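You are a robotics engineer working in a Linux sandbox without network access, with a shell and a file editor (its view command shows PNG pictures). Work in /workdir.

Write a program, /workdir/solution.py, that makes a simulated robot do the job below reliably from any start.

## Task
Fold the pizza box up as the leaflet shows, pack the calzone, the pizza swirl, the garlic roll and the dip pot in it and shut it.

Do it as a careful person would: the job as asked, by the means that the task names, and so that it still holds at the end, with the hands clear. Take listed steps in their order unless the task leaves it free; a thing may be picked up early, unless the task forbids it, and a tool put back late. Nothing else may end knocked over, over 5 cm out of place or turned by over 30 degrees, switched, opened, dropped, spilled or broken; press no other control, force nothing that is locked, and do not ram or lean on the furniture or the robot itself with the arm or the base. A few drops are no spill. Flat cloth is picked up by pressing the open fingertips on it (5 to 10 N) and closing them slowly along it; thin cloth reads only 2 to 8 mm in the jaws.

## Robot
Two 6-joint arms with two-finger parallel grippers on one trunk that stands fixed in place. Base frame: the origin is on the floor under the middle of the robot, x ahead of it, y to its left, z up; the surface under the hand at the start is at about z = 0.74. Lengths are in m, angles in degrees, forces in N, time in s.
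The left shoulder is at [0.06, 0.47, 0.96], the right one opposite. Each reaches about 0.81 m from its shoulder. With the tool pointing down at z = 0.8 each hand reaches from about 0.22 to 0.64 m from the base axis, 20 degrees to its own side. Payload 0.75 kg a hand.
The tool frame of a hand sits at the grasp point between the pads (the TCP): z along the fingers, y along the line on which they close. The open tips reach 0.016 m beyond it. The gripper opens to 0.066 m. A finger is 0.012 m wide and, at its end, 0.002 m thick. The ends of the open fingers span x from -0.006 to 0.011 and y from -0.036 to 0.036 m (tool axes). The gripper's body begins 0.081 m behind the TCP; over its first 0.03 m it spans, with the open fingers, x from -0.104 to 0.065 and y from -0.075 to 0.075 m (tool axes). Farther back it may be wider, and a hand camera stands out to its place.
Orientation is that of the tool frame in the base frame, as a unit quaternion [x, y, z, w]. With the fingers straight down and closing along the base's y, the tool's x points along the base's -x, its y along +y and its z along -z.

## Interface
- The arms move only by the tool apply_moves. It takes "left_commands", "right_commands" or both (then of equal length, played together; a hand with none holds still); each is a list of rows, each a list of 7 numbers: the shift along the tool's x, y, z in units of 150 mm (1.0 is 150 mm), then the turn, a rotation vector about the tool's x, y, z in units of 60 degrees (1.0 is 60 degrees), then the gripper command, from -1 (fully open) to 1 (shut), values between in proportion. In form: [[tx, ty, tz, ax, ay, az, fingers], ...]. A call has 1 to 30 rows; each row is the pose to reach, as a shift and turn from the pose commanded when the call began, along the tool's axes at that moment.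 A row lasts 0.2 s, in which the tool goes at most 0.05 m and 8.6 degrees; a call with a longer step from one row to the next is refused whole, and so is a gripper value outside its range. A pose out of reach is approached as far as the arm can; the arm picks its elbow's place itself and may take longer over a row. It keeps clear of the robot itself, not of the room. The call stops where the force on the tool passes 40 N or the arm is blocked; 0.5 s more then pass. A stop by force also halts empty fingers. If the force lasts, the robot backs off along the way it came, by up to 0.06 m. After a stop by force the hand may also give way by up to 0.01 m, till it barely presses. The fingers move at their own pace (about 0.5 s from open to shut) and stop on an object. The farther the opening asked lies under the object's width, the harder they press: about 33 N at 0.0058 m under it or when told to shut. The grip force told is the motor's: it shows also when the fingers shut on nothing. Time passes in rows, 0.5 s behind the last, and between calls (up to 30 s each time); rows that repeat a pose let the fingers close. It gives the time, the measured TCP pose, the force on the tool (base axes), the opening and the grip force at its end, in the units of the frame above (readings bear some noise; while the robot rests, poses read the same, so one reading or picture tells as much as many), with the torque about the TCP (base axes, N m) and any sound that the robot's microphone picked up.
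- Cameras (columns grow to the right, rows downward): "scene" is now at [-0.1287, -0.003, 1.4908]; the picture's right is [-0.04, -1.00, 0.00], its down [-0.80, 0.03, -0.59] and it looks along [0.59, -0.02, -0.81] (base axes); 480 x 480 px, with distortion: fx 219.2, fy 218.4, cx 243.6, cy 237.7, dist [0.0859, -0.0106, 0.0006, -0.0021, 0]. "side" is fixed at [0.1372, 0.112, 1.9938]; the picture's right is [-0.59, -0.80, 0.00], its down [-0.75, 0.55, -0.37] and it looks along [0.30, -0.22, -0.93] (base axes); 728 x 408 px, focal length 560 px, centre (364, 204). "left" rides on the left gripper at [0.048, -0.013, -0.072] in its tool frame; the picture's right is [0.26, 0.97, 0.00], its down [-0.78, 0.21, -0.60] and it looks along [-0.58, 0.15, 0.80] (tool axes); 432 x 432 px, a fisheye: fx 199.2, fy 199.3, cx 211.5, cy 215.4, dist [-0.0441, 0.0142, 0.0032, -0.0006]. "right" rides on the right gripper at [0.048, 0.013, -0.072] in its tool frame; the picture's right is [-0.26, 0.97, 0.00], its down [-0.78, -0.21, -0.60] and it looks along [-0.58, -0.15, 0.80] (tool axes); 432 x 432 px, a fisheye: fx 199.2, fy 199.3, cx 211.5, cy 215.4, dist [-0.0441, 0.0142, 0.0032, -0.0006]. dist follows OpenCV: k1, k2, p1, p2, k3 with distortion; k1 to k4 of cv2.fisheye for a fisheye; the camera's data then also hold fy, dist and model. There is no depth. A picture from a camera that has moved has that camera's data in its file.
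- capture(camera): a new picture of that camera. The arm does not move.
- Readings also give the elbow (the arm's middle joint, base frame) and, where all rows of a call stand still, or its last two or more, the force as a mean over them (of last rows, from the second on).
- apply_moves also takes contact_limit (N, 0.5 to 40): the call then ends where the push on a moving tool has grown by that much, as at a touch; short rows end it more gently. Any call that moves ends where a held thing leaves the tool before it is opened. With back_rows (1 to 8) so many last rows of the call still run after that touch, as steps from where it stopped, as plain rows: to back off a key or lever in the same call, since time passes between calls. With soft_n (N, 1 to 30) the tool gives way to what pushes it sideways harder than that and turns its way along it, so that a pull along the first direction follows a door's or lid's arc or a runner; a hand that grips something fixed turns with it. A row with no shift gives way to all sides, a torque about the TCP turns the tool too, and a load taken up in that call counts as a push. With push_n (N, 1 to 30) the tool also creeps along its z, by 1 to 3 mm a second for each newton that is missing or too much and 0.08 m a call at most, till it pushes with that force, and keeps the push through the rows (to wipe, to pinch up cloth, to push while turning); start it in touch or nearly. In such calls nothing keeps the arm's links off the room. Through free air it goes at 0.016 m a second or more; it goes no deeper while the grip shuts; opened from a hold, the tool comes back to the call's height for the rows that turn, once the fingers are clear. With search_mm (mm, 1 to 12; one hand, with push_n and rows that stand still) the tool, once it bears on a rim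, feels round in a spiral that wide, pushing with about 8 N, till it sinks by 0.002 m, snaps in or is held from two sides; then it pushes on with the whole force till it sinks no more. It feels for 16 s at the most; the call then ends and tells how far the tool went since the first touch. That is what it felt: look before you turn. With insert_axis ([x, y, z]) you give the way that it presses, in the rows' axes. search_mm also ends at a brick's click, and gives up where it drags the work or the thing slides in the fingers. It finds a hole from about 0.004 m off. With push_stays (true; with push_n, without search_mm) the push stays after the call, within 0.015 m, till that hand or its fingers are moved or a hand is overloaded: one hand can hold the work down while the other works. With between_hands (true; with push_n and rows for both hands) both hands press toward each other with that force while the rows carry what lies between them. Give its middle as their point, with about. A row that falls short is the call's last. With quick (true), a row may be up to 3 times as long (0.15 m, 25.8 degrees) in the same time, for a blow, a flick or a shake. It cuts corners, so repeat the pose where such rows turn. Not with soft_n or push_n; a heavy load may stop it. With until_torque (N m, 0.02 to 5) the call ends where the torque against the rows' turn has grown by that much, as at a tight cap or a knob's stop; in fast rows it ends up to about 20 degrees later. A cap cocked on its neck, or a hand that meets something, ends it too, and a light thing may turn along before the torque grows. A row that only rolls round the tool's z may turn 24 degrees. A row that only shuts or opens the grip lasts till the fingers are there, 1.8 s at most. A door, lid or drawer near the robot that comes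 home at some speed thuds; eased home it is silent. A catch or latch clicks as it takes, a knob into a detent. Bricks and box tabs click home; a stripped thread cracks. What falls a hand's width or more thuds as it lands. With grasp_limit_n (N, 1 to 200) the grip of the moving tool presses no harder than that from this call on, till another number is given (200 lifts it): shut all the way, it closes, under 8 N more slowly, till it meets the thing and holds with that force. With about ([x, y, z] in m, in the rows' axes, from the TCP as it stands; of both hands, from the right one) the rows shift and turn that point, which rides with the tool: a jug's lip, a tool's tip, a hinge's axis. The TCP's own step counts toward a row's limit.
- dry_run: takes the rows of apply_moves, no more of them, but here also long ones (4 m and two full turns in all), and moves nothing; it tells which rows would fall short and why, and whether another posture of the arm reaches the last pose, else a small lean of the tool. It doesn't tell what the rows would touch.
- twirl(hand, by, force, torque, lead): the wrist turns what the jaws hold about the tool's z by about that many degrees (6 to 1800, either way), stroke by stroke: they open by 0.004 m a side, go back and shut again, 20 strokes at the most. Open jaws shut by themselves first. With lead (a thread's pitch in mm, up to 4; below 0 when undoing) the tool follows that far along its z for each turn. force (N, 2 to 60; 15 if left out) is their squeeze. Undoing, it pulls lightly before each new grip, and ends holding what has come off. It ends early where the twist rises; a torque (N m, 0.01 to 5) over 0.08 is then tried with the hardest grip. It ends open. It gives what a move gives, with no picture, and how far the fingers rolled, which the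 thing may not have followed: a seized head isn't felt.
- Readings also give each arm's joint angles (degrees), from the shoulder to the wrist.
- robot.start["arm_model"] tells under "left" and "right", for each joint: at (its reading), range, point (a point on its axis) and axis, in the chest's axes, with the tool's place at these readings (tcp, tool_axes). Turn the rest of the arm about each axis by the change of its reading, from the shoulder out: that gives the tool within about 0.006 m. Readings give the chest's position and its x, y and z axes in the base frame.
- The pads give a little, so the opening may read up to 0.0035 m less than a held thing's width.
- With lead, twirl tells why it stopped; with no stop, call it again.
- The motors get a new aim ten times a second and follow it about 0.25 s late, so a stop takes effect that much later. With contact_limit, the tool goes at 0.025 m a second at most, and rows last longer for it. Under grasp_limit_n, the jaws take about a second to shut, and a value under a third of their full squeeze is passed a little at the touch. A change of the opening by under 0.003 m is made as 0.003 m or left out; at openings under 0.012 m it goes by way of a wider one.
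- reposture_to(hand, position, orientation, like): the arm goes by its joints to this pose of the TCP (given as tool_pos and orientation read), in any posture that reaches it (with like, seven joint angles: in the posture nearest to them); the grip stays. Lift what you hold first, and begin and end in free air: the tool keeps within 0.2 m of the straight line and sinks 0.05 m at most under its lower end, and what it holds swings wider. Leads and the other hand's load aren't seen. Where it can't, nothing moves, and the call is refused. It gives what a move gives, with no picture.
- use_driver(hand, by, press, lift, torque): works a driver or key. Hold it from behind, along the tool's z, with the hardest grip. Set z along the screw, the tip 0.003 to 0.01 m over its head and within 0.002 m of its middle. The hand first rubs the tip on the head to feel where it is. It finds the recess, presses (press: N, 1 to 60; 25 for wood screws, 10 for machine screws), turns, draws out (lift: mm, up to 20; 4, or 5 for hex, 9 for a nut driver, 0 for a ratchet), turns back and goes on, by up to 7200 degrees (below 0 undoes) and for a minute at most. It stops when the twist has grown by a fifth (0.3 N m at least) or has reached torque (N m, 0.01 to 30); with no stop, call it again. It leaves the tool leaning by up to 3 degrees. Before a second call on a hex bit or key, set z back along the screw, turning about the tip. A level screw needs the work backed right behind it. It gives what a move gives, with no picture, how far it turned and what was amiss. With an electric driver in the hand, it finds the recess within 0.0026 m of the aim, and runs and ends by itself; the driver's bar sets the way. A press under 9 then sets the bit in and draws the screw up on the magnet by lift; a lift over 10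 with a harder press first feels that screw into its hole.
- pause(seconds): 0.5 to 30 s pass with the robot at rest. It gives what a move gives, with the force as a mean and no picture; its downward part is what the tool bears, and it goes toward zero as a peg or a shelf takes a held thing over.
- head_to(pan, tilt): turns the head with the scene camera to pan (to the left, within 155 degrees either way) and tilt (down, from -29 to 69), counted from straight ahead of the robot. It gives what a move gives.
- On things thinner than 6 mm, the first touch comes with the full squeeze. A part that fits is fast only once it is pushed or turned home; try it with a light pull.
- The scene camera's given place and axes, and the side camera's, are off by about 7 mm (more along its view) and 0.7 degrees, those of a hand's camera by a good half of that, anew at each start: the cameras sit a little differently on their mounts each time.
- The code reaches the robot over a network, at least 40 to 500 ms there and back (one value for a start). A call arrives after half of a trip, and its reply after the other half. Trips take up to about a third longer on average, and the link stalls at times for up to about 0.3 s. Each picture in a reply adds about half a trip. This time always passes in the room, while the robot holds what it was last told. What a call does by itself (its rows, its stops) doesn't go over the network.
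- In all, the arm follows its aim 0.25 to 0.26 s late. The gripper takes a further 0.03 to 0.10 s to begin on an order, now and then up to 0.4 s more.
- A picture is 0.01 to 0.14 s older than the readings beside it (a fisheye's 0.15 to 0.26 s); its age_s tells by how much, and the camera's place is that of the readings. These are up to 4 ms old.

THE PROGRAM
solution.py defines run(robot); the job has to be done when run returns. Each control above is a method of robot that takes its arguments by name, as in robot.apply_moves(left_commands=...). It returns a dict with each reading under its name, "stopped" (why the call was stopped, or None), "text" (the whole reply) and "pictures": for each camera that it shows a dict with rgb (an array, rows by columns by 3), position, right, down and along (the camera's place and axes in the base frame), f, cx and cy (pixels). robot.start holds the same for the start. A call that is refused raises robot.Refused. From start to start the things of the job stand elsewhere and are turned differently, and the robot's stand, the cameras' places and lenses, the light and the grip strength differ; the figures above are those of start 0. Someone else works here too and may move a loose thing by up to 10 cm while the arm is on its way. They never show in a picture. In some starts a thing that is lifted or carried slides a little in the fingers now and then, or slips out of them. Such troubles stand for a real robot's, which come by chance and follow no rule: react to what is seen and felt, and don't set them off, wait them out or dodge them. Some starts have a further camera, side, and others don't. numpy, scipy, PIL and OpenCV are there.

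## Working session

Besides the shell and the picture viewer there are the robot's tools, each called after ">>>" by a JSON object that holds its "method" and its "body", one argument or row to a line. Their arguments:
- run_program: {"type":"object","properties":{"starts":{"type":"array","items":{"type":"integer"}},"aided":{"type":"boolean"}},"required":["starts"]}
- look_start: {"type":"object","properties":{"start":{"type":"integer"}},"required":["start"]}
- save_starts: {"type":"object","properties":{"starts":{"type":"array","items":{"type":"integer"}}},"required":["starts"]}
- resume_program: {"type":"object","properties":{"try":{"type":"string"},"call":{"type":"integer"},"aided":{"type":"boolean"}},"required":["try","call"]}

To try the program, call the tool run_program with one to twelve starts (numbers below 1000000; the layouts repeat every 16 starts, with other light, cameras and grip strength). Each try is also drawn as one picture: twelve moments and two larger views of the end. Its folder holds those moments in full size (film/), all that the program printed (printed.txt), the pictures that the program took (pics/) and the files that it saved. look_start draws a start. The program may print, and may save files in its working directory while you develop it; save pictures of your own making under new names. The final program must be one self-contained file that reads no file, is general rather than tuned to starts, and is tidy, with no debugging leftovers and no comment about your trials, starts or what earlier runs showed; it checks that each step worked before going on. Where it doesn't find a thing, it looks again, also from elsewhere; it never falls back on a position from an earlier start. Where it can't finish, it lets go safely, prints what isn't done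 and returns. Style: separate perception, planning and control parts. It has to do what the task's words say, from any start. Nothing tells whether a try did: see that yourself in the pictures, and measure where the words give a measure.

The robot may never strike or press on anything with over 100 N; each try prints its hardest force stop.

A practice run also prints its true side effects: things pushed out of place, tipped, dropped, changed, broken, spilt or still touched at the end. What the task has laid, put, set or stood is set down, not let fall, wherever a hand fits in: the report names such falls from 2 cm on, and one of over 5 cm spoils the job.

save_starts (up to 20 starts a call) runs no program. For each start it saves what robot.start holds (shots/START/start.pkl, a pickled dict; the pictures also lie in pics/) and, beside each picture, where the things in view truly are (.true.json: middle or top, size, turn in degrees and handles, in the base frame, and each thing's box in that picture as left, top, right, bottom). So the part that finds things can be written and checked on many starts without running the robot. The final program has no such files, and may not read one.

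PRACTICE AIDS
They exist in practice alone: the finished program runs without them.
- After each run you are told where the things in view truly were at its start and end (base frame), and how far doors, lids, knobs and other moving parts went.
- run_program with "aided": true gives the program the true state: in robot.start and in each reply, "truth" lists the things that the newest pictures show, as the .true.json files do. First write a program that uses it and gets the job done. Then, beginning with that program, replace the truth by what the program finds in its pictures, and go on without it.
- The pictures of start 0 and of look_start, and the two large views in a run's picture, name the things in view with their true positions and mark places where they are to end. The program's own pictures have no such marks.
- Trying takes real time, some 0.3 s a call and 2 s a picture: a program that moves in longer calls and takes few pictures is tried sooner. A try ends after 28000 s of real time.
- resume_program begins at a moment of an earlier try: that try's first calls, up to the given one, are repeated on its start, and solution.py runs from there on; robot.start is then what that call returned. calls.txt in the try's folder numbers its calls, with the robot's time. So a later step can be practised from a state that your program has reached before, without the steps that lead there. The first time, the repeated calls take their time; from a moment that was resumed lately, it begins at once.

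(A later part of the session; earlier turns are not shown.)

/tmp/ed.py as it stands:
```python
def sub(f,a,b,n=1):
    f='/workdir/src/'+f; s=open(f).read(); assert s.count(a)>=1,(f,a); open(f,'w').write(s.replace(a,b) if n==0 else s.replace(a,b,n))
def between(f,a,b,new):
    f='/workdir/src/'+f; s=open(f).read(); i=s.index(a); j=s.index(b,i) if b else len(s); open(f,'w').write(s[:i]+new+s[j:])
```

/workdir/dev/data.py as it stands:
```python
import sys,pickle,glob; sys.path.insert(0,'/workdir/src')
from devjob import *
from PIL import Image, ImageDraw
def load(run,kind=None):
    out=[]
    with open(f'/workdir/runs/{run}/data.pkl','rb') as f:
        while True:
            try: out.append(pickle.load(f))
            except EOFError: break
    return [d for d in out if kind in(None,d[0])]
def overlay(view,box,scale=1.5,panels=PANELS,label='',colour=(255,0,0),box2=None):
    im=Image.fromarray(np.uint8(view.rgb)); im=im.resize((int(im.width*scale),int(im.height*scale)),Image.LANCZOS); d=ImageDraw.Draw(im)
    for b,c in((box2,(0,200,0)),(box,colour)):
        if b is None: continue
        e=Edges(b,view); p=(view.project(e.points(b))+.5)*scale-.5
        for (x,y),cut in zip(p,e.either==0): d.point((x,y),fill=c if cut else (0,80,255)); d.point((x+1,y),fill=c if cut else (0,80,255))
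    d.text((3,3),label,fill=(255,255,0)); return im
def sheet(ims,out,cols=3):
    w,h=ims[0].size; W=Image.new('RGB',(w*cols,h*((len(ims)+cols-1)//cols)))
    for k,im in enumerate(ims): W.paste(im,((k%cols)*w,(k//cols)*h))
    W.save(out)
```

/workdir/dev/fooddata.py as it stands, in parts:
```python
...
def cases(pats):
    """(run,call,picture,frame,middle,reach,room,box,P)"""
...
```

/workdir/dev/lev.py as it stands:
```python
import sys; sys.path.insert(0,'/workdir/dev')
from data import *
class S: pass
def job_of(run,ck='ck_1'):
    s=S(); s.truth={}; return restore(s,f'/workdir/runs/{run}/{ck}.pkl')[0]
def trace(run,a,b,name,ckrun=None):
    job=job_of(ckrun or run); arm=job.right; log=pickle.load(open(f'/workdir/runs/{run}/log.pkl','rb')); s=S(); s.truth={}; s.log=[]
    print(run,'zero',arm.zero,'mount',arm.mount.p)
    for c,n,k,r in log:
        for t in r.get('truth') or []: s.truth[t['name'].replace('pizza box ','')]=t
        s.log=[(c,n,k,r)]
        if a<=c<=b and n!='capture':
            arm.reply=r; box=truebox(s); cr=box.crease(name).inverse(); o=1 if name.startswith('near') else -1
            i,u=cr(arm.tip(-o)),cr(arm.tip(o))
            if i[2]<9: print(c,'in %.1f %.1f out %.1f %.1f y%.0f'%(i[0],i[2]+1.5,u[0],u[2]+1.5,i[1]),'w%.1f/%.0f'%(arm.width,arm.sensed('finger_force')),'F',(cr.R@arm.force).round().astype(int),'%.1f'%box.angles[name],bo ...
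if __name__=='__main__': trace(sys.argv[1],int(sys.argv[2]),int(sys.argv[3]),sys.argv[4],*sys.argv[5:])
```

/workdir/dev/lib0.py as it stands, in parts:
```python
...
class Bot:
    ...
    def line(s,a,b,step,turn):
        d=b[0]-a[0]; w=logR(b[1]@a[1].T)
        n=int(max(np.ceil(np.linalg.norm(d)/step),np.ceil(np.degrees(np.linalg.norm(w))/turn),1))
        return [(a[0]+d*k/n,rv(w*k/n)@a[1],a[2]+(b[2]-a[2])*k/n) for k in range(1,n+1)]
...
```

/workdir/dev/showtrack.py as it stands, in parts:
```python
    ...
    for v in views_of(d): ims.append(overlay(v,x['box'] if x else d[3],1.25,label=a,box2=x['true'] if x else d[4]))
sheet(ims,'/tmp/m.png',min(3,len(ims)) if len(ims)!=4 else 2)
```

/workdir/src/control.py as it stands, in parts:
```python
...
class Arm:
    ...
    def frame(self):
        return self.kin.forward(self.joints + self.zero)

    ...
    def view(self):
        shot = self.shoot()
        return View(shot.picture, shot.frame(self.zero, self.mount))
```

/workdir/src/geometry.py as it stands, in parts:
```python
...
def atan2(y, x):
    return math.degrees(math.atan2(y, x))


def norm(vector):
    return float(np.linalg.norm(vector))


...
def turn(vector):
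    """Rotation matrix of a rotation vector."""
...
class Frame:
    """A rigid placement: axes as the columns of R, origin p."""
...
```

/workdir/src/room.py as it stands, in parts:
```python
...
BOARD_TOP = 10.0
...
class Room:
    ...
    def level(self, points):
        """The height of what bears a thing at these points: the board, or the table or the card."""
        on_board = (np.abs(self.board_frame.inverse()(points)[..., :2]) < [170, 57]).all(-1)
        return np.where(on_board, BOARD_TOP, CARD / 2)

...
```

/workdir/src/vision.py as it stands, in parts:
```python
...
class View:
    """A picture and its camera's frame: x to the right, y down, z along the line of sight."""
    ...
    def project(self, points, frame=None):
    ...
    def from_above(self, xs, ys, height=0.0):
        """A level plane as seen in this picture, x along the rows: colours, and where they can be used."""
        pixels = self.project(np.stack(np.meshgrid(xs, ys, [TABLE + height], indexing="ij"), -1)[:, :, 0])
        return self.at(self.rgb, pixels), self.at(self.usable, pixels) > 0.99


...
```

```bash
cd /workdir; cat > src/food.py <<'E'
from room import *

# ---------------------------------------------------------------------------
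# Perception: the food
# ---------------------------------------------------------------------------


def oval(a, b):
    """Points on an ellipse and their outward normals, as rows of four."""
    angles = np.radians(np.arange(0, 360, 6))
    normals = np.c_[np.cos(angles) / a, np.sin(angles) / b]
    return np.c_[a * np.cos(angles), b * np.sin(angles), normals / np.linalg.norm(normals, axis=1, keepdims=True)]


@dataclass
class Food:
    """How a piece of food looks: its lit top and its shaded foot, each as an outline and a height."""

    top: np.ndarray
    top_height: float
    foot: np.ndarray
    foot_height: float


FOODS = {"pizza swirl": Food(oval(24, 24), 18, oval(25, 25), 2),
         "dip pot": Food(oval(23, 23), 23, oval(19, 19), 1),
         "garlic roll": Food(oval(23, 23), 14, oval(22, 22), 1),
         "calzone": Food(oval(35, 18), 10, oval(41, 21), 2)}


class FoodMap:
    """How well each piece of food fits each place of one level in a picture."""

    STEP, MARGIN = 1.25, 36

    def __init__(self, view, middle, reach, level):
        self.view, self.planes = view, {}
        axes = [centre + np.arange(-reach - 45, reach + 45, self.STEP) for centre in middle[:2]]
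        self.grid = np.stack(np.meshgrid(*axes, [TABLE + level], indexing="ij"), -1)[:, :, 0]
        rgb, self.usable = view.from_above(*axes, level + 20)
        red, green, blue = np.moveaxis(cv2.GaussianBlur(np.log(rgb + 10), (0, 0), 0.55), -1, 0)
        warmth = np.log((view.rgb[..., 0] + 10) / (view.rgb[..., 2] + 10))[view.usable > 0]
        warm = self.mean(np.clip((red - blue - np.percentile(warmth, 20) - 0.08) / 0.15, 0, 1), 18)
        spiral = self.mean(self.marks(green - red) > 0.04, 19) * warm
        specks = self.mean(np.minimum(self.marks(red), 0.08), 12)
        print_ = self.mean(np.minimum(self.marks(green - red), 0.04), 11)
        self.looks = {"pizza swirl": np.clip(spiral / 0.35, 0, 1),
                      "dip pot": (1 - warm) * np.clip(0.4 + print_ / 0.015, 0, 1),
                      "garlic roll": warm * np.clip(specks / 0.018, 0, 1) * np.clip(1 - spiral / 0.35, 0, 1),
                      "calzone": warm * np.clip(1.3 - specks / 0.03, 0, 1)}

    def disc(self, radius):
        return cv2.getStructuringElement(cv2.MORPH_ELLIPSE, (1 + 2 * round(radius / self.STEP),) * 2)

    def mean(self, image, radius):
        return cv2.filter2D(np.float32(image), -1, self.disc(radius) / self.disc(radius).sum())

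    def marks(self, image):
        """How far small spots and thin lines lie below their surroundings."""
        return cv2.morphologyEx(image, cv2.MORPH_BLACKHAT, self.disc(3.5))

    def slopes(self, height):
        """The direction in which a level plane of the picture brightens, shorter where it hardly does."""
        if height not in self.planes:
            pixels = self.view.project(self.grid + Z * height)
            slope = np.dstack(np.gradient(cv2.GaussianBlur(View.at(self.view.shade, pixels), (0, 0), 1.2)))
            usable = View.at(self.view.usable, pixels) > 0.99
            self.planes[height] = slope * (usable / (np.linalg.norm(slope, axis=2) + 0.017))[..., None]
        return self.planes[height]

    def response(self, slopes, outline, yaw):
        """For each place, the mean brightening outward over an outline."""
        R, kernel = turn(Z * yaw)[:2, :2], np.zeros((2 * self.MARGIN + 1, 2 * self.MARGIN + 1, 2), np.float32)
        np.add.at(kernel, tuple(np.rint(outline[:, :2] @ R.T / self.STEP + self.MARGIN).astype(int).T), outline[:, 2:] @ R.T)
        return sum(cv2.filter2D(np.float32(slopes[..., i]), -1, kernel[..., i]) for i in (0, 1)) / len(outline)

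    def fit(self, name, yaw):
        food, away = FOODS[name], (self.grid - self.view.frame.p)[..., :2]
        foot = self.slopes(food.foot_height)
        foot = foot * ((foot * away).sum(-1) < 0.3 * np.linalg.norm(foot, axis=2) * np.linalg.norm(away, axis=2))[..., None]
        shape = self.response(foot, food.foot, yaw) - self.response(self.slopes(food.top_height), food.top, yaw)
        return shape * self.looks[name] * self.usable


def rate_foods(view, room, middle, reach):
    maps, found = [FoodMap(view, middle, reach, level) for level in (BOARD_TOP, CARD / 2)], {}
    for name in FOODS:
        best = (0, None)
        for part in maps:
            allowed = (room.level(part.grid) == part.grid[..., 2] - TABLE) & (np.linalg.norm((part.grid - middle)[..., :2], axis=-1) < reach)
            for s, other in found.values():
                if s > .2: allowed &= np.linalg.norm((part.grid - other.p)[..., :2], axis=-1) > 36
            for yaw in range(0, 180, 6) if name == "calzone" else [0]:
                fit = part.fit(name, yaw) * allowed
                if fit.max() > best[0]:
                    best = fit.max(), Frame(turn(Z * yaw), part.grid.reshape(-1, 3)[fit.argmax()])
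        if best[1]: found[name] = best
    return found
E
cat > dev/evalfood.py <<'E'
import sys; sys.path[:0]=['/workdir/src','/workdir/dev']
from fooddata import *
from multiprocessing import Pool
cv2.setNumThreads(1)
def one(c):
    v=View(c[2],c[3]); t0=time.time(); f=rate_foods(v,c[6],c[4],c[5]); out=[]
    for n in FOODS:
        t=c[8].get(n); s,p=f.get(n,(0,None)); vis=0; obl=0
        if t is not None:
            px=v.project(t.p+np.c_[oval(24,24)[:,:2],np.full(60,20)]); vis=v.at(v.usable,px[None]).mean()*(norm((t.p-c[4])[:2])<c[5]-3); e=v.frame.p-t.p; obl=atan2(norm(e[:2]),e[2])
        d=(p.p-t.p) if p and t else np.full(3,99.)
        out.append(dict(run=c[0],call=c[1],n=n,s=s,vis=vis,obl=obl,d=d,yaw=(p.yaw-t.yaw+90)%180-90 if p and t and n=='calzone' else 0,t=time.time()-t0,p=p))
    return out
if __name__=='__main__':
    C=cases(sys.argv[1:]) if sys.argv[1:] else pickle.load(open('/tmp/foodcases.pkl','rb')); pickle.dump(C,open('/tmp/foodcases.pkl','wb'))
    with Pool(2) as p: out=sum(p.map(one,C,1),[])
    for n in FOODS:
        O=[o for o in out if o['n']==n]; hit=[o for o in O if norm(o['d'][:2])<12]; miss=[o for o in O if norm(o['d'][:2])>=12]; V=[o for o in hit if o['vis']>.7]
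        E=np.array([[norm(o['d'][:2]),abs(o['yaw'])] for o in V])
        print(n,'hits',len(hit),'vis',len(V),'score',np.percentile([100*o['s'] for o in V],[0,10,50]),'err',np.percentile(E,[50,90,100],0).T.ravel(),'t %.1f'%O[0]['t'])
        f=lambda o:'%s:%d s%.2f v%.1f o%d d%d'%(o['run'][:3]+'_'+o['run'][9:],o['call'],o['s'],o['vis'],o['obl'],norm(o['d'][:2]))
        print('   weakest',*[f(o)+',' for o in sorted(V,key=lambda o:o['s'])[:3]])
        print('   false  ',*[f(o)+',' for o in sorted(miss,key=lambda o:-o['s'])[:4]])
        print('   missed ',*[f(o)+',' for o in miss if o['vis']>.7][:5])
E
python dev/evalfood.py
```

```text
pizza swirl hits 26 vis 23 score [ 7.8 10.9 29.2] err [ 5.7 10.1 11.4  0.   0.   0. ] t 1.1
   weakest 065_38:144 s0.08 v1.0 o9 d6, 065_45:170 s0.11 v1.0 o9 d10, 065_45:149 s0.11 v1.0 o9 d7,
   false   065_45:108 s0.31 v0.6 o33 d15, 059_0:1091 s0.29 v0.9 o30 d17, 065_38:221 s0.26 v1.0 o23 d14, 065_38:226 s0.25 v1.0 o23 d13,
   missed  059_0:1091 s0.29 v0.9 o30 d17, 065_33:177 s0.07 v1.0 o7 d25, 065_33:230 s0.09 v0.8 o26 d13, 065_33:235 s0.10 v0.7 o26 d13, 065_33:284 s0.15 v0.8 o25 d13,
dip pot hits 20 vis 12 score [25.5 42.7 77.1] err [4.  6.  7.9 0.  0.  0. ] t 1.1
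   weakest 059_0:1118 s0.26 v0.8 o53 d3, 059_0:1145 s0.41 v0.8 o45 d4, 065_38:249 s0.56 v0.8 o40 d2,
   false   065_45:173 s0.40 v0.0 o54 d276, 065_42:196 s0.39 v0.0 o55 d136, 065_45:152 s0.38 v0.0 o53 d278, 065_45:108 s0.38 v0.0 o54 d286,
   missed  065_42:275 s0.27 v1.0 o42 d118,
garlic roll hits 20 vis 18 score [20.5 43.8 53.5] err [3.9 6.8 7.6 0.  0.  0. ] t 1.1
   weakest 065_42:269 s0.20 v1.0 o38 d7, 065_33:238 s0.42 v0.9 o42 d5, 065_42:224 s0.44 v0.9 o41 d5,
   false   059_0:1065 s0.33 v0.0 o51 d177, 065_33:235 s0.24 v0.0 o47 d262, 065_33:206 s0.22 v0.0 o47 d262, 065_33:284 s0.22 v0.9 o38 d103,
   missed  065_33:260 s0.13 v0.9 o39 d101, 065_33:265 s0.18 v1.0 o39 d100, 065_33:284 s0.22 v0.9 o38 d103, 065_38:221 s0.17 v1.0 o37 d103, 065_38:226 s0.16 v1.0 o37 d103,
calzone hits 28 vis 28 score [37.1 38.1 49.3] err [ 4.4  8.5 11.5  5.5 11.5 23. ] t 1.1
   weakest 065_33:230 s0.37 v1.0 o31 d5, 065_38:200 s0.37 v0.9 o29 d2, 059_0:1061 s0.38 v0.9 o22 d11,
   false   065_42:171 s0.46 v0.9 o30 d128, 065_45:108 s0.46 v0.8 o29 d121, 059_0:1065 s0.46 v1.0 o30 d57, 065_33:180 s0.46 v1.0 o31 d120,
   missed  059_0:1065 s0.46 v1.0 o30 d57, 061_29:1142 s0.42 v0.9 o30 d42, 061_29:1157 s0.44 v0.9 o31 d45, 065_33:180 s0.46 v1.0 o31 d120, 065_33:206 s0.09 v1.0 o30 d28,
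```

```bash
cd /workdir; cat > dev/showfood.py <<'E'
import sys; sys.path[:0]=['/workdir/src','/workdir/dev']
from fooddata import *
C=pickle.load(open('/tmp/foodcases.pkl','rb')); ims=[]
col={'pizza swirl':(255,0,255),'dip pot':(0,0,255),'garlic roll':(0,160,0),'calzone':(255,0,0)}
for a in sys.argv[1:]:
    r,call=a.split(':'); c=[c for c in C if c[0]==r.replace('_','_start') and c[1]==int(call)][0]
    v=View(c[2],c[3]); f=rate_foods(v,c[6],c[4],c[5]); S=1.3; im=Image.fromarray(np.uint8(v.rgb[:300])).resize((int(432*S),int(300*S)),Image.LANCZOS); d=ImageDraw.Draw(im)
    for n,(s,p) in f.items():
        px=v.project(p(np.c_[FOODS[n].top[:,:2],np.full(60,FOODS[n].top_height)]))*S
        for x,y in px[::2]: d.ellipse((x-.6,y-.6,x+.6,y+.6),fill=col[n])
        d.text(tuple(px.max(0)),'%.2f'%s,fill=col[n])
    for n,p in c[8].items():
        x,y=v.project(p([0,0,FOODS[n].top_height]))*S; d.line((x-4,y,x+4,y),fill=(0,0,0)); d.line((x,y-4,x,y+4),fill=(0,0,0))
    d.text((3,3),a,fill=(255,255,0)); ims.append(im)
sheet(ims,'/tmp/m.png',3)
E
python dev/showfood.py 065_38:144 065_38:221 065_45:108 059_0:1065 065_33:180 065_42:275
```

```text
(no output)
```

View /tmp/m.png

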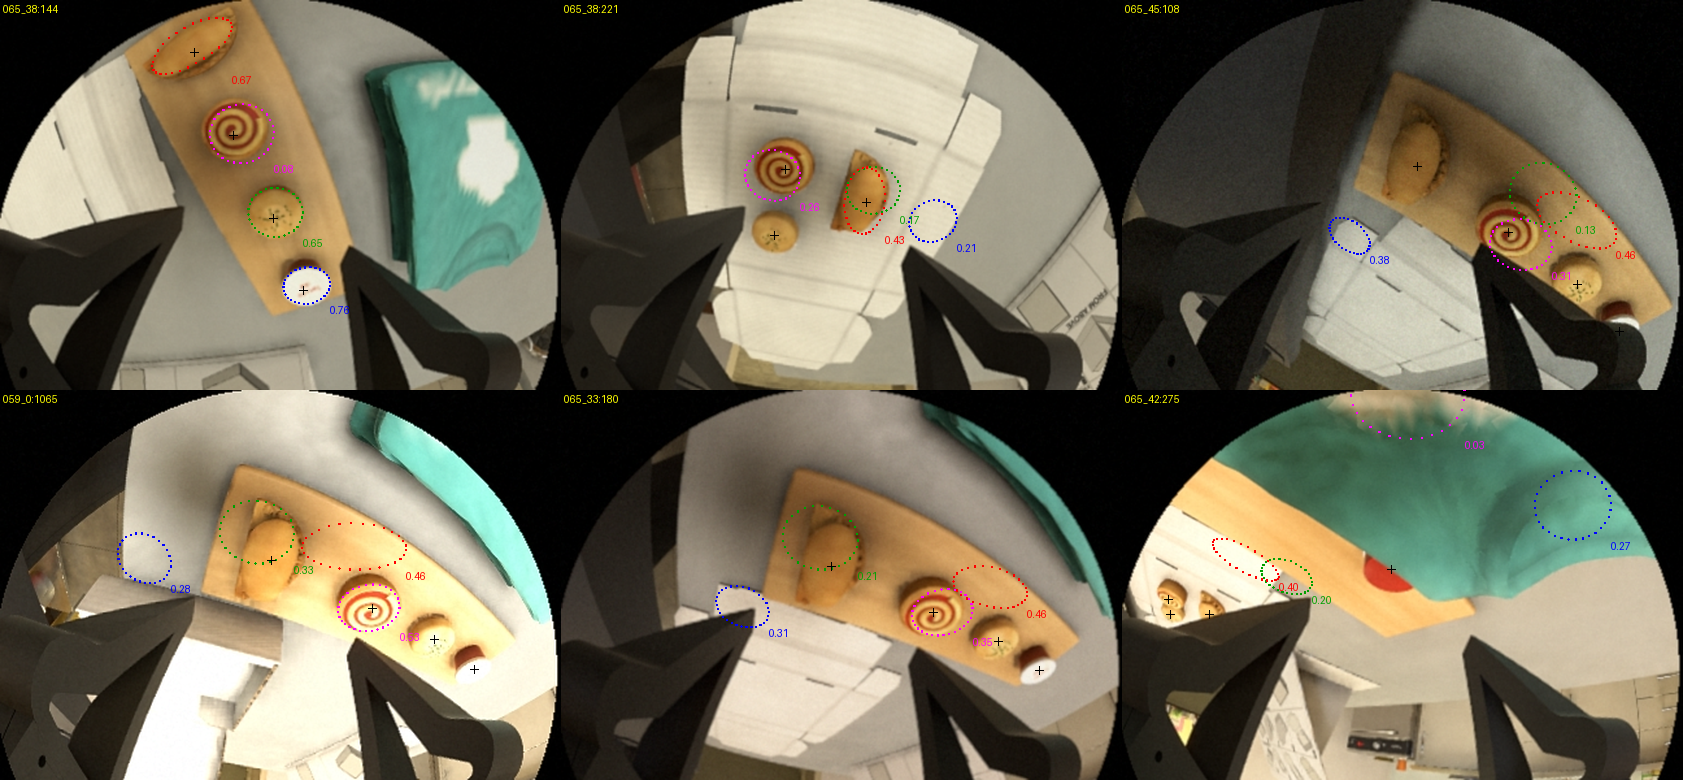

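```bash
cd /workdir; cat > /tmp/s.py <<'E'
import sys; sys.path[:0]=['/workdir/src','/workdir/dev']
from fooddata import *
C=pickle.load(open('/tmp/foodcases.pkl','rb')); ims=[]
sel=[('065_start38',144),('065_start45',108),('059_start0',1065),('059_start0',1118),('065_start42',224),('065_start33',238)]+[(c[0],c[1]) for c in C if c[0]=='061_start29'][-1:]+[(c[0],c[1]) for c in C if c[0]=='065_start38'][-1:]
for r,call in sel:
    c=[c for c in C if c[0]==r and c[1]==call][0]; rgb=np.float32(c[2]['rgb'])[:270]
    l=np.log(cv2.GaussianBlur(rgb,(0,0),.7)+10); s=(l[...,0]+l[...,1])/2-l[...,2]
    a=np.uint8(rgb); b=cv2.applyColorMap(np.uint8(np.clip(s/1.2,0,1)*255),cv2.COLORMAP_TURBO)[...,::-1]
    ims+=[Image.fromarray(a),Image.fromarray(b.copy())]
sheet(ims,'/tmp/m.png',4)
E
python /tmp/s.py
```

```text
(no output)
```

View /tmp/m.png

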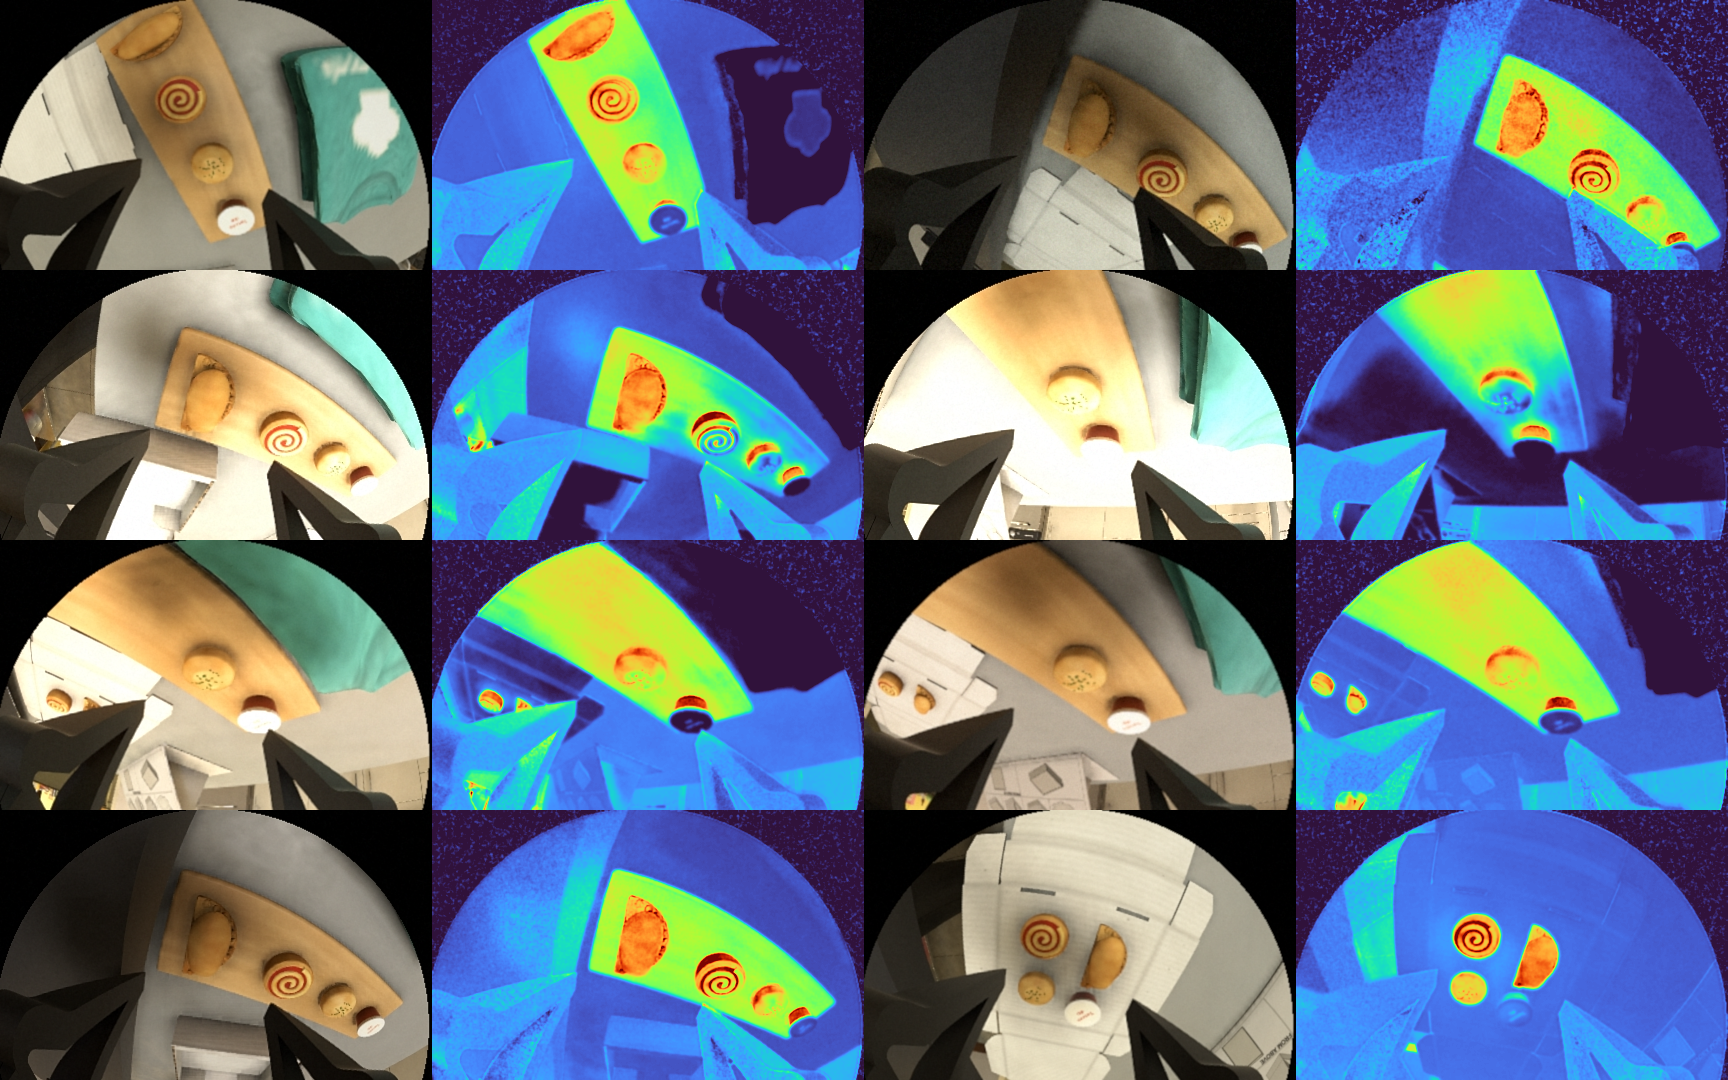

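```bash
cd /workdir; python - <<'E'
import sys; sys.path.insert(0,'/tmp')
from ed import *
f='src/food.py'
s=open(f).read()
a=s.index('def oval'); b=s.index('def rate_foods')
s=s[:a]+'''def oval(a, b, middle=0.0, span=360):
    """Points on an ellipse and their inward normals, as rows of four."""
    angles = np.radians(np.arange(3, span, 6))
    normals = -np.c_[np.cos(angles) / a, np.sin(angles) / b]
    return np.c_[a * np.cos(angles), middle + b * np.sin(angles), normals / np.linalg.norm(normals, axis=1, keepdims=True)]


@dataclass
class Food:
    """The outlines that bound a piece of food in a picture, on the near and on the far side, and their heights."""

    foot: np.ndarray
    foot_height: float
    top: np.ndarray
    top_height: float


HALF_MOON = np.r_[oval(41, 41, -20, 180), [(x, -20, 0, 1) for x in range(-38, 39, 4)]]
FOODS = {"pizza swirl": Food(oval(25, 25), 3, oval(25, 25), 17),
         "dip pot": Food(oval(19, 19), 1, oval(23, 23), 23),
         "calzone": Food(HALF_MOON, 3, HALF_MOON, 7),
         "garlic roll": Food(oval(23, 23), 4, oval(23, 23), 13)}


class FoodMap:
    """How well each piece of food fits each place of one level in a picture."""

    STEP, MARGIN = 1.25, 38

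    def __init__(self, view, middle, reach, level):
        self.view, self.planes = view, {}
        axes = [centre + np.arange(-reach - 45, reach + 45, self.STEP) for centre in middle[:2]]
        self.grid = np.stack(np.meshgrid(*axes, [TABLE + level], indexing="ij"), -1)[:, :, 0]
        self.away = (self.grid - view.frame.p)[..., :2]
        self.away /= np.linalg.norm(self.away, axis=2, keepdims=True) + 1e-6
        red, green, blue = np.moveaxis(np.log(cv2.GaussianBlur(view.rgb, (0, 0), 0.5) + 10), -1, 0)
        tint = (red + green) / 2 - blue
        self.images = {"tint": tint - np.percentile(tint[view.usable > 0], 20), "shade": view.shade}
        self.usable = np.maximum(view.usable, np.float32(red - green > 0.35))
        tops = view.project(self.grid + Z * 20)
        self.seen = View.at(self.usable, tops) > 0.99
        red, green, tint = (View.at(image, tops) for image in (red, green, self.images["tint"]))
        warm = self.mean(np.clip((tint - 0.06) / 0.12, 0, 1), 18)
        spiral = np.clip(self.mean(self.marks(green - red) > 0.04, 19) * warm / 0.35, 0, 1)
        specks = self.mean(np.minimum(self.marks(red), 0.08), 12)
        self.looks = {"pizza swirl": spiral, "dip pot": 1 - warm, "calzone": warm * (1 - spiral),
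                      "garlic roll": warm * (1 - spiral) * np.clip(specks / 0.015, 0, 1)}

    def disc(self, radius):
        return cv2.getStructuringElement(cv2.MORPH_ELLIPSE, (1 + 2 * round(radius / self.STEP),) * 2)

    def mean(self, image, radius):
        return cv2.filter2D(np.float32(image), -1, self.disc(radius) / self.disc(radius).sum())

    def marks(self, image):
        """How far small spots and thin lines lie below their surroundings."""
        return cv2.morphologyEx(image, cv2.MORPH_BLACKHAT, self.disc(3.5))

    def slopes(self, image, height):
        """The direction in which a level plane of an image rises, shorter where it hardly does."""
        if (image, height) not in self.planes:
            pixels = self.view.project(self.grid + Z * height)
            plane = cv2.morphologyEx(View.at(self.images[image], pixels), cv2.MORPH_CLOSE, self.disc(2.5))
            slope = np.dstack(np.gradient(cv2.GaussianBlur(plane, (0, 0), 1.0)))
            usable = View.at(self.usable, pixels) > 0.99
            self.planes[image, height] = slope * (usable / np.hypot(np.linalg.norm(slope, axis=2), 0.025))[..., None]
        return self.planes[image, height]

    def response(self, image, outline, height, yaw=0, side=0):
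        """For each place, the mean rise into an outline; side 1 takes only its near half, -1 only its far half."""
        slopes = self.slopes(image, height)
        slopes = np.float32(slopes * (side * (slopes * self.away).sum(-1) >= 0)[..., None])
        R, kernel = turn(Z * yaw)[:2, :2], np.zeros((2 * self.MARGIN + 1, 2 * self.MARGIN + 1, 2), np.float32)
        np.add.at(kernel, tuple(np.rint(outline[:, :2] @ R.T / self.STEP + self.MARGIN).astype(int).T), outline[:, 2:] @ R.T)
        return sum(cv2.filter2D(slopes[..., i], -1, kernel[..., i]) for i in (0, 1)) / len(outline)

    def fit(self, name, yaw):
        food = FOODS[name]
        near = self.response("tint", food.foot, food.foot_height, yaw, 1)
        if name == "dip pot":
            rest = (self.response("shade", food.top, food.top_height) - self.response("tint", food.top, food.top_height)) / 2
            return (near / 2 + rest) * self.looks[name] * self.seen
        return (near + self.response("tint", food.top, food.top_height, yaw, -1)) * self.looks[name] * self.seen


'''+s[b:]
s=s.replace("range(0, 180, 6)","range(0, 360, 6)").replace("if s > .2","if s > (.5 if other is found.get('calzone',(0,0))[1] else .3)")
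open(f,'w').write(s)
E
python dev/evalfood.py
```

```text
pizza swirl hits 43 vis 39 score [63.9 70.6 92.1] err [4.3 8.  8.7 0.  0.  0. ] t 1.8
   weakest 065_42:150 s0.64 v0.8 o43 d8, 065_37:166 s0.68 v0.9 o35 d4, 065_45:130 s0.70 v0.8 o32 d2,
   false   059_0:1118 s0.16 v0.0 o59 d274, 059_0:1114 s0.11 v0.0 o24 d263, 065_33:201 s0.11 v0.0 o38 d258, 065_33:206 s0.10 v0.0 o38 d258,
   missed 
dip pot hits 19 vis 11 score [38.2 68.  89.4] err [3.9 5.2 5.6 0.  0.  0. ] t 1.8
   weakest 065_38:249 s0.38 v0.8 o40 d2, 059_0:1118 s0.68 v0.8 o53 d5, 065_37:163 s0.79 v0.8 o34 d3,
   false   065_42:253 s0.81 v0.8 o42 d12, 065_42:275 s0.48 v1.0 o42 d37, 065_42:196 s0.43 v0.0 o55 d133, 059_0:1065 s0.41 v0.0 o59 d328,
   missed  065_42:253 s0.81 v0.8 o42 d12, 065_42:275 s0.48 v1.0 o42 d37,
calzone hits 43 vis 41 score [49.3 63.8 86. ] err [4.  7.1 7.1 2.  3.  6. ] t 1.8
   weakest 065_45:130 s0.49 v0.7 o29 d2, 065_45:108 s0.51 v0.8 o29 d2, 059_0:1061 s0.57 v0.9 o22 d6,
   false   065_42:275 s0.54 v0.0 o68 d292, 065_33:268 s0.54 v0.0 o66 d343, 065_42:272 s0.53 v0.0 o41 d212, 065_38:229 s0.53 v0.0 o65 d344,
   missed 
garlic roll hits 26 vis 25 score [33.1 48.3 86.1] err [2.9 6.2 8.4 0.  0.  0. ] t 1.8
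   weakest 065_42:224 s0.33 v0.9 o41 d5, 065_42:196 s0.38 v0.8 o45 d5, 065_38:203 s0.46 v1.0 o40 d6,
   false   065_45:152 s0.43 v0.0 o43 d179, 065_45:173 s0.40 v0.0 o45 d176, 065_45:130 s0.40 v0.0 o44 d179, 059_0:1087 s0.33 v0.5 o49 d32,
   missed  059_0:1118 s0.20 v1.0 o40 d49,
```

```bash
cd /workdir; python dev/showfood.py 065_42:272 065_33:268 065_45:152 059_0:1118 065_42:224 065_42:253 059_0:1087 065_42:196 059_0:1145
```

```text
Traceback (most recent call last):
  File "/workdir/dev/showfood.py", line 9, in <module>
    px=v.project(p(np.c_[FOODS[n].top[:,:2],np.full(60,FOODS[n].top_height)]))*S
                   ~~~~~^^^^^^^^^^^^^^^^^^^^^^^^^^^^^^^^^^^^^^^^^^^^^^^^^^^^
ValueError: all the input array dimensions except for the concatenation axis must match exactly, but along dimension 0, the array at index 0 has size 50 and the array at index 1 has size 60
```

View /tmp/m.png

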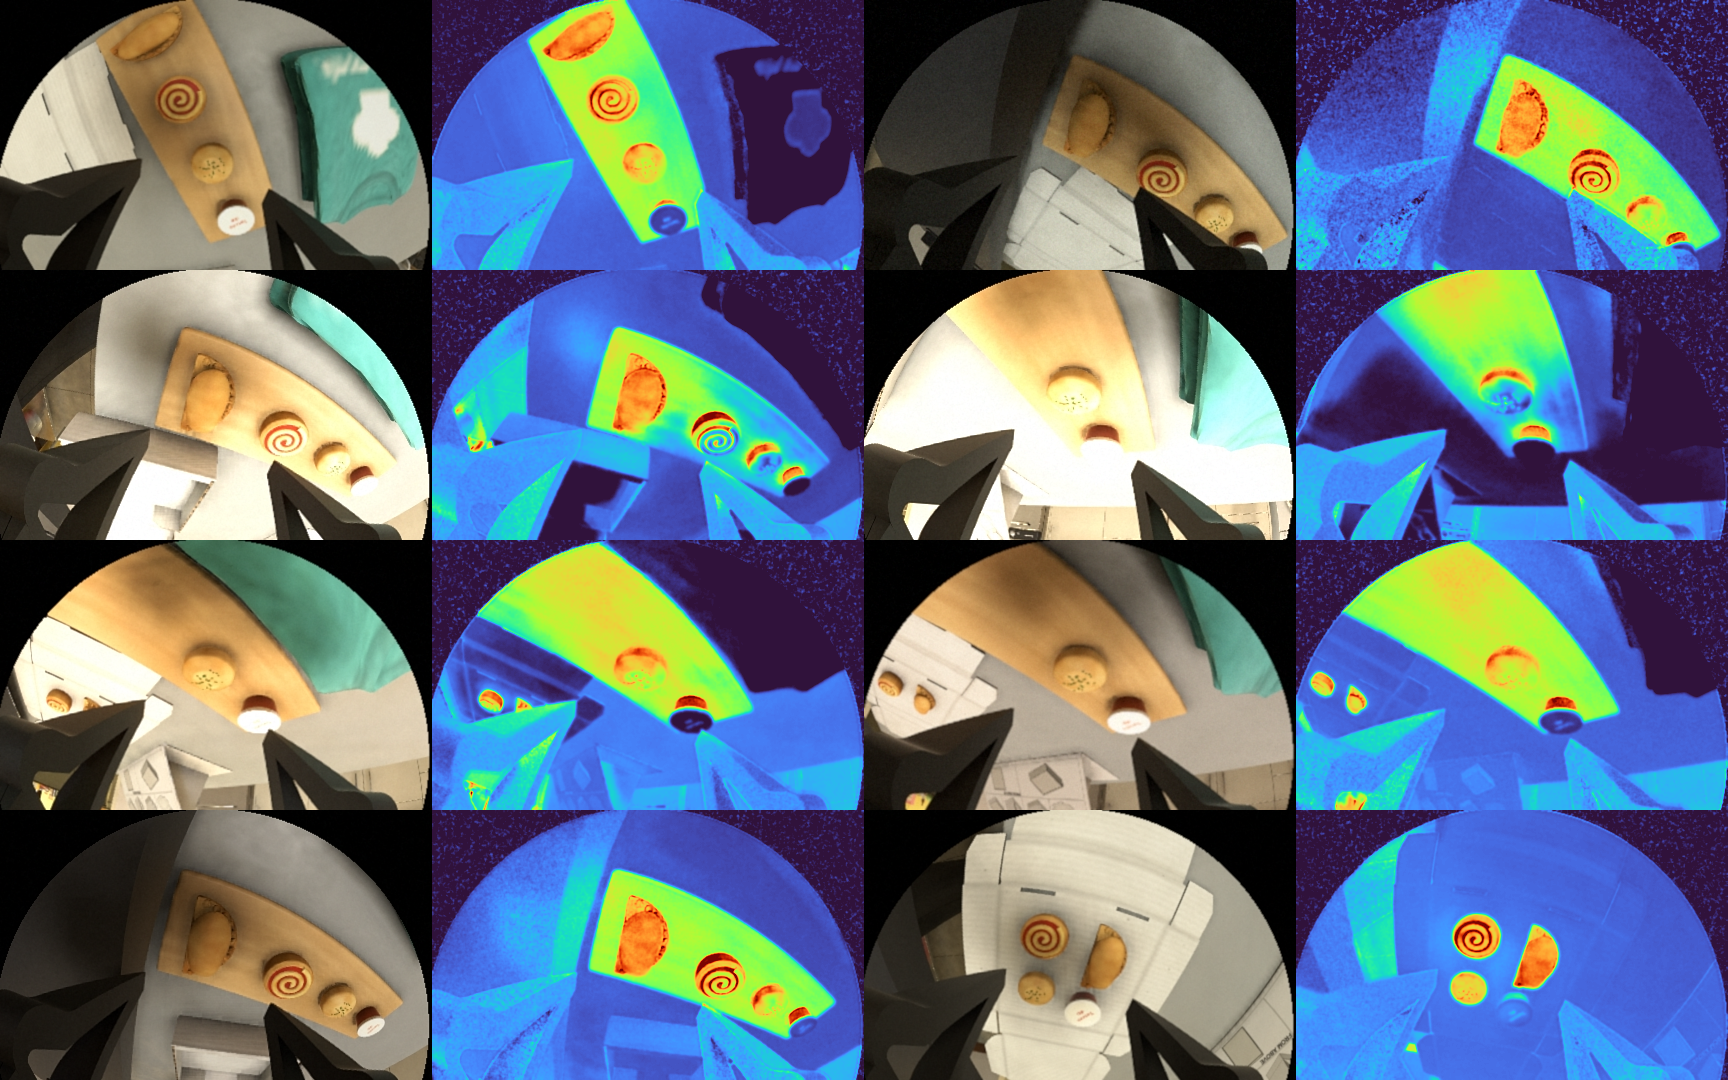

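```bash
cd /workdir; sed -i 's/np.full(60,FOODS\[n\].top_height)/np.full(len(FOODS[n].top),FOODS[n].top_height)/; s/S=1.3/S=1.1/' dev/showfood.py; python dev/showfood.py 065_42:272 065_33:268 065_45:152 059_0:1118 065_42:224 065_42:253 059_0:1087 065_42:196 059_0:1145 && echo ok
```

```text
ok
```

View /tmp/m.png

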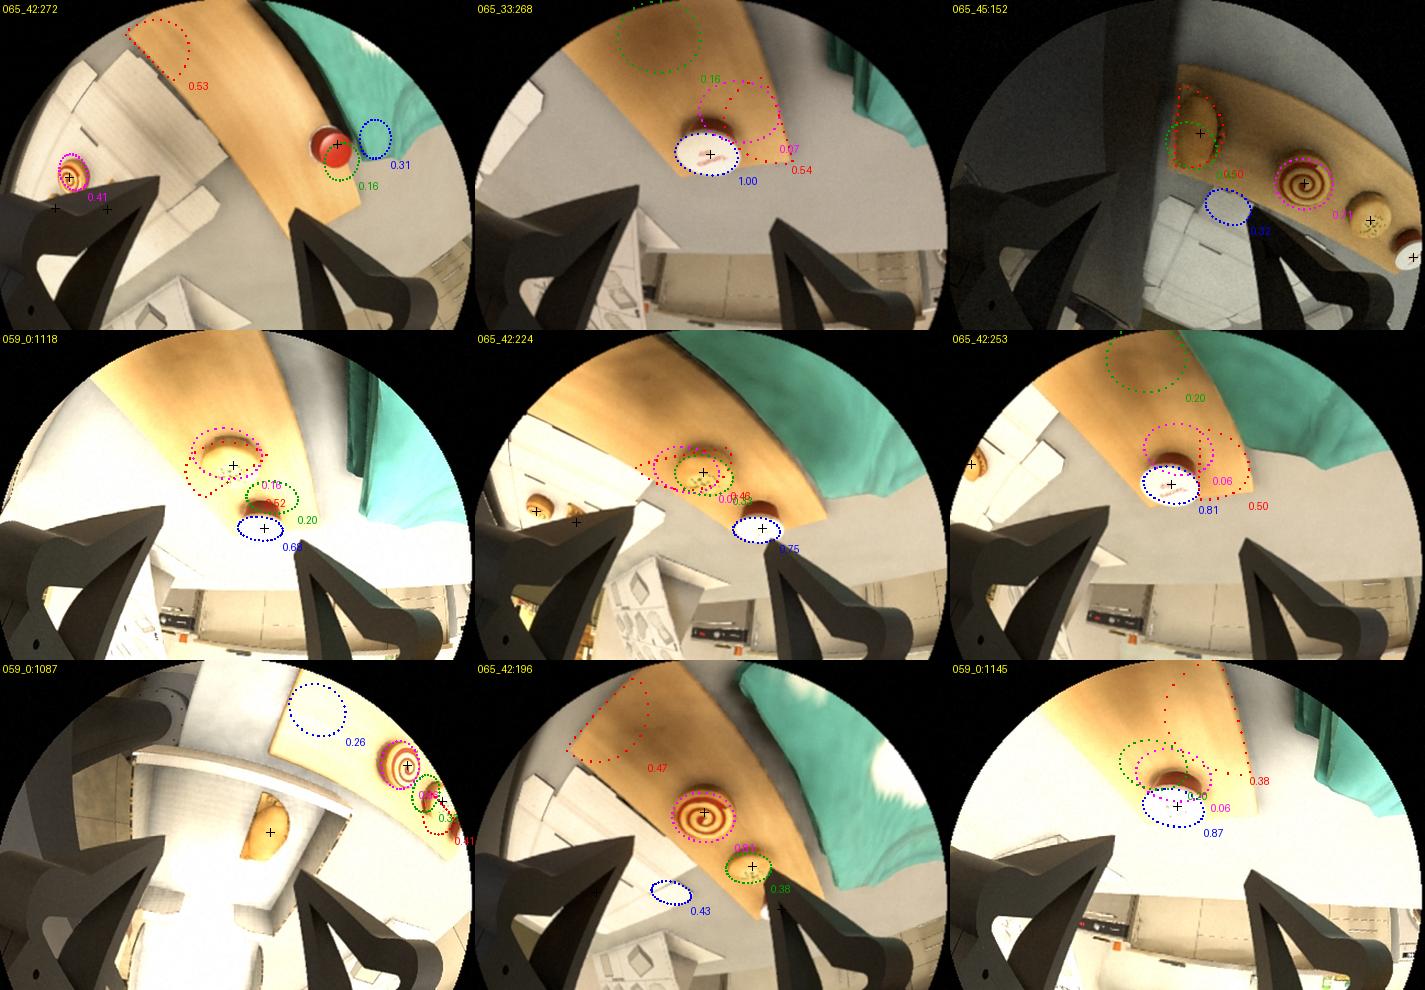

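```bash
cd /workdir; python - <<'E'
import sys; sys.path.insert(0,'/tmp')
from ed import *
f='src/food.py'
sub(f,"for x in range(-38, 39, 4)]]","for x in range(-35, 36, 10)]]")
sub(f,'''        return (near + self.response("tint", food.top, food.top_height, yaw, -1)) * self.looks[name] * self.seen
''','''        far = self.response("tint", food.top, food.top_height, yaw, -1)
        if name == "garlic roll":
            far = np.maximum(far, self.response("shade", food.top, food.top_height) / 2)
        return (near + far) * self.looks[name] * self.seen
''')
sub(f,'''        self.seen = View.at(self.usable, tops) > 0.99
''','''        steep = np.linalg.norm((self.grid - view.frame.p)[..., :2], axis=2) < 1.3 * (view.frame.p[2] - TABLE - level)
        self.seen = steep & (View.at(self.usable, tops) > 0.99)
''')
E
python dev/evalfood.py
```

```text
pizza swirl hits 43 vis 39 score [63.9 70.6 92.1] err [4.3 8.  8.7 0.  0.  0. ] t 2.0
   weakest 065_42:150 s0.64 v0.8 o43 d8, 065_37:166 s0.68 v0.9 o35 d4, 065_45:130 s0.70 v0.8 o32 d2,
   false   059_0:1118 s0.16 v0.0 o59 d274, 059_0:1114 s0.11 v0.0 o24 d263, 065_33:201 s0.11 v0.0 o38 d258, 065_33:206 s0.10 v0.0 o38 d258,
   missed 
dip pot hits 19 vis 11 score [38.2 68.  89.4] err [3.9 5.2 5.6 0.  0.  0. ] t 2.0
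   weakest 065_38:249 s0.38 v0.8 o40 d2, 059_0:1118 s0.68 v0.8 o53 d5, 065_37:163 s0.79 v0.8 o34 d3,
   false   065_42:253 s0.81 v0.8 o42 d12, 065_42:275 s0.48 v1.0 o42 d37, 065_42:196 s0.43 v0.0 o55 d133, 059_0:1065 s0.41 v0.0 o59 d328,
   missed  065_42:253 s0.81 v0.8 o42 d12, 065_42:275 s0.48 v1.0 o42 d37,
calzone hits 43 vis 41 score [49.3 63.8 86. ] err [4.  7.1 7.1 2.  3.  6. ] t 2.0
   weakest 065_45:130 s0.49 v0.7 o29 d2, 065_45:108 s0.51 v0.8 o29 d2, 059_0:1061 s0.57 v0.9 o22 d6,
   false   065_42:275 s0.54 v0.0 o68 d292, 065_33:268 s0.54 v0.0 o66 d343, 065_42:272 s0.53 v0.0 o41 d212, 065_38:229 s0.53 v0.0 o65 d344,
   missed 
garlic roll hits 26 vis 25 score [33.1 48.3 86.1] err [2.9 6.2 8.4 0.  0.  0. ] t 2.0
   weakest 065_42:224 s0.33 v0.9 o41 d5, 065_42:196 s0.38 v0.8 o45 d5, 065_38:203 s0.46 v1.0 o40 d6,
   false   065_45:152 s0.43 v0.0 o43 d179, 065_45:173 s0.40 v0.0 o45 d176, 065_45:130 s0.40 v0.0 o44 d179, 059_0:1087 s0.33 v0.5 o49 d32,
   missed  059_0:1118 s0.20 v1.0 o40 d49,Traceback (most recent call last):
  File "<stdin>", line 4, in <module>
  File "/tmp/ed.py", line 2, in sub
    f='/workdir/src/'+f; s=open(f).read(); assert s.count(a)>=1,(f,a); open(f,'w').write(s.replace(a,b) if n==0 else s.replace(a,b,n))
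                           ~~~~^^^
FileNotFoundError: [Errno 2] No such file or directory: '/workdir/src/src/food.py'
```

```bash
cd /workdir; cat /tmp/ed.py; python - <<'E'
import sys; sys.path.insert(0,'/tmp')
from ed import *
f='food.py'
sub(f,"for x in range(-38, 39, 4)]]","for x in range(-35, 36, 10)]]")
sub(f,'''        return (near + self.response("tint", food.top, food.top_height, yaw, -1)) * self.looks[name] * self.seen
''','''        far = self.response("tint", food.top, food.top_height, yaw, -1)
        if name == "garlic roll":
            far = np.maximum(far, self.response("shade", food.top, food.top_height) / 2)
        return (near + far) * self.looks[name] * self.seen
''')
sub(f,'''        self.seen = View.at(self.usable, tops) > 0.99
''','''        steep = np.linalg.norm((self.grid - view.frame.p)[..., :2], axis=2) < 1.3 * (view.frame.p[2] - TABLE - level)
        self.seen = steep & (View.at(self.usable, tops) > 0.99)
''')
E
python dev/evalfood.py
```

```text
def sub(f,a,b,n=1):
    f='/workdir/src/'+f; s=open(f).read(); assert s.count(a)>=1,(f,a); open(f,'w').write(s.replace(a,b) if n==0 else s.replace(a,b,n))
def between(f,a,b,new):
    f='/workdir/src/'+f; s=open(f).read(); i=s.index(a); j=s.index(b,i) if b else len(s); open(f,'w').write(s[:i]+new+s[j:])
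pizza swirl hits 43 vis 39 score [63.9 70.6 92.1] err [4.3 8.  8.7 0.  0.  0. ] t 1.9
   weakest 065_42:150 s0.64 v0.8 o43 d8, 065_37:166 s0.68 v0.9 o35 d4, 065_45:130 s0.70 v0.8 o32 d2,
   false   059_0:1118 s0.16 v0.0 o59 d274, 059_0:1114 s0.11 v0.0 o24 d263, 065_33:201 s0.11 v0.0 o38 d258, 065_33:206 s0.10 v0.0 o38 d258,
   missed 
dip pot hits 19 vis 11 score [28.3 38.2 81. ] err [4.  7.6 9.3 0.  0.  0. ] t 1.9
   weakest 059_0:1118 s0.28 v0.8 o53 d9, 065_38:249 s0.38 v0.8 o40 d2, 065_33:238 s0.43 v0.8 o53 d7,
   false   065_42:253 s0.81 v0.8 o42 d12, 065_42:275 s0.48 v1.0 o42 d37, 065_42:196 s0.41 v0.0 o55 d135, 059_0:1065 s0.41 v0.0 o59 d328,
   missed  065_42:253 s0.81 v0.8 o42 d12, 065_42:275 s0.48 v1.0 o42 d37,
calzone hits 42 vis 40 score [51.6 67.3 89.7] err [ 3.1  7.7 10.1  2.   6.  21. ] t 1.9
   weakest 059_0:1061 s0.52 v0.9 o22 d5, 065_45:130 s0.54 v0.7 o29 d2, 059_0:1065 s0.65 v1.0 o30 d1,
   false   059_0:1118 s0.60 v0.0 o55 d212, 065_33:238 s0.57 v0.0 o67 d258, 065_42:253 s0.57 v0.0 o64 d302, 065_33:287 s0.56 v0.0 o50 d210,
   missed  065_45:108 s0.56 v0.8 o29 d23,
garlic roll hits 23 vis 21 score [38.8 55.3 86.7] err [2.4 6.2 6.5 0.  0.  0. ] t 1.9
   weakest 065_42:224 s0.39 v0.9 o41 d4, 065_42:196 s0.45 v0.8 o45 d6, 065_38:176 s0.55 v0.9 o45 d0,
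   false   059_0:1065 s0.32 v0.0 o51 d188, 059_0:1118 s0.31 v1.0 o40 d51, 065_33:180 s0.30 v0.0 o52 d186, 065_45:108 s0.29 v0.0 o45 d126,
   missed  059_0:1091 s0.28 v1.0 o46 d165, 059_0:1118 s0.31 v1.0 o40 d51, 065_33:209 s0.20 v0.8 o46 d32, 065_33:238 s0.19 v0.9 o42 d36, 065_38:203 s0.21 v1.0 o40 d41,
```

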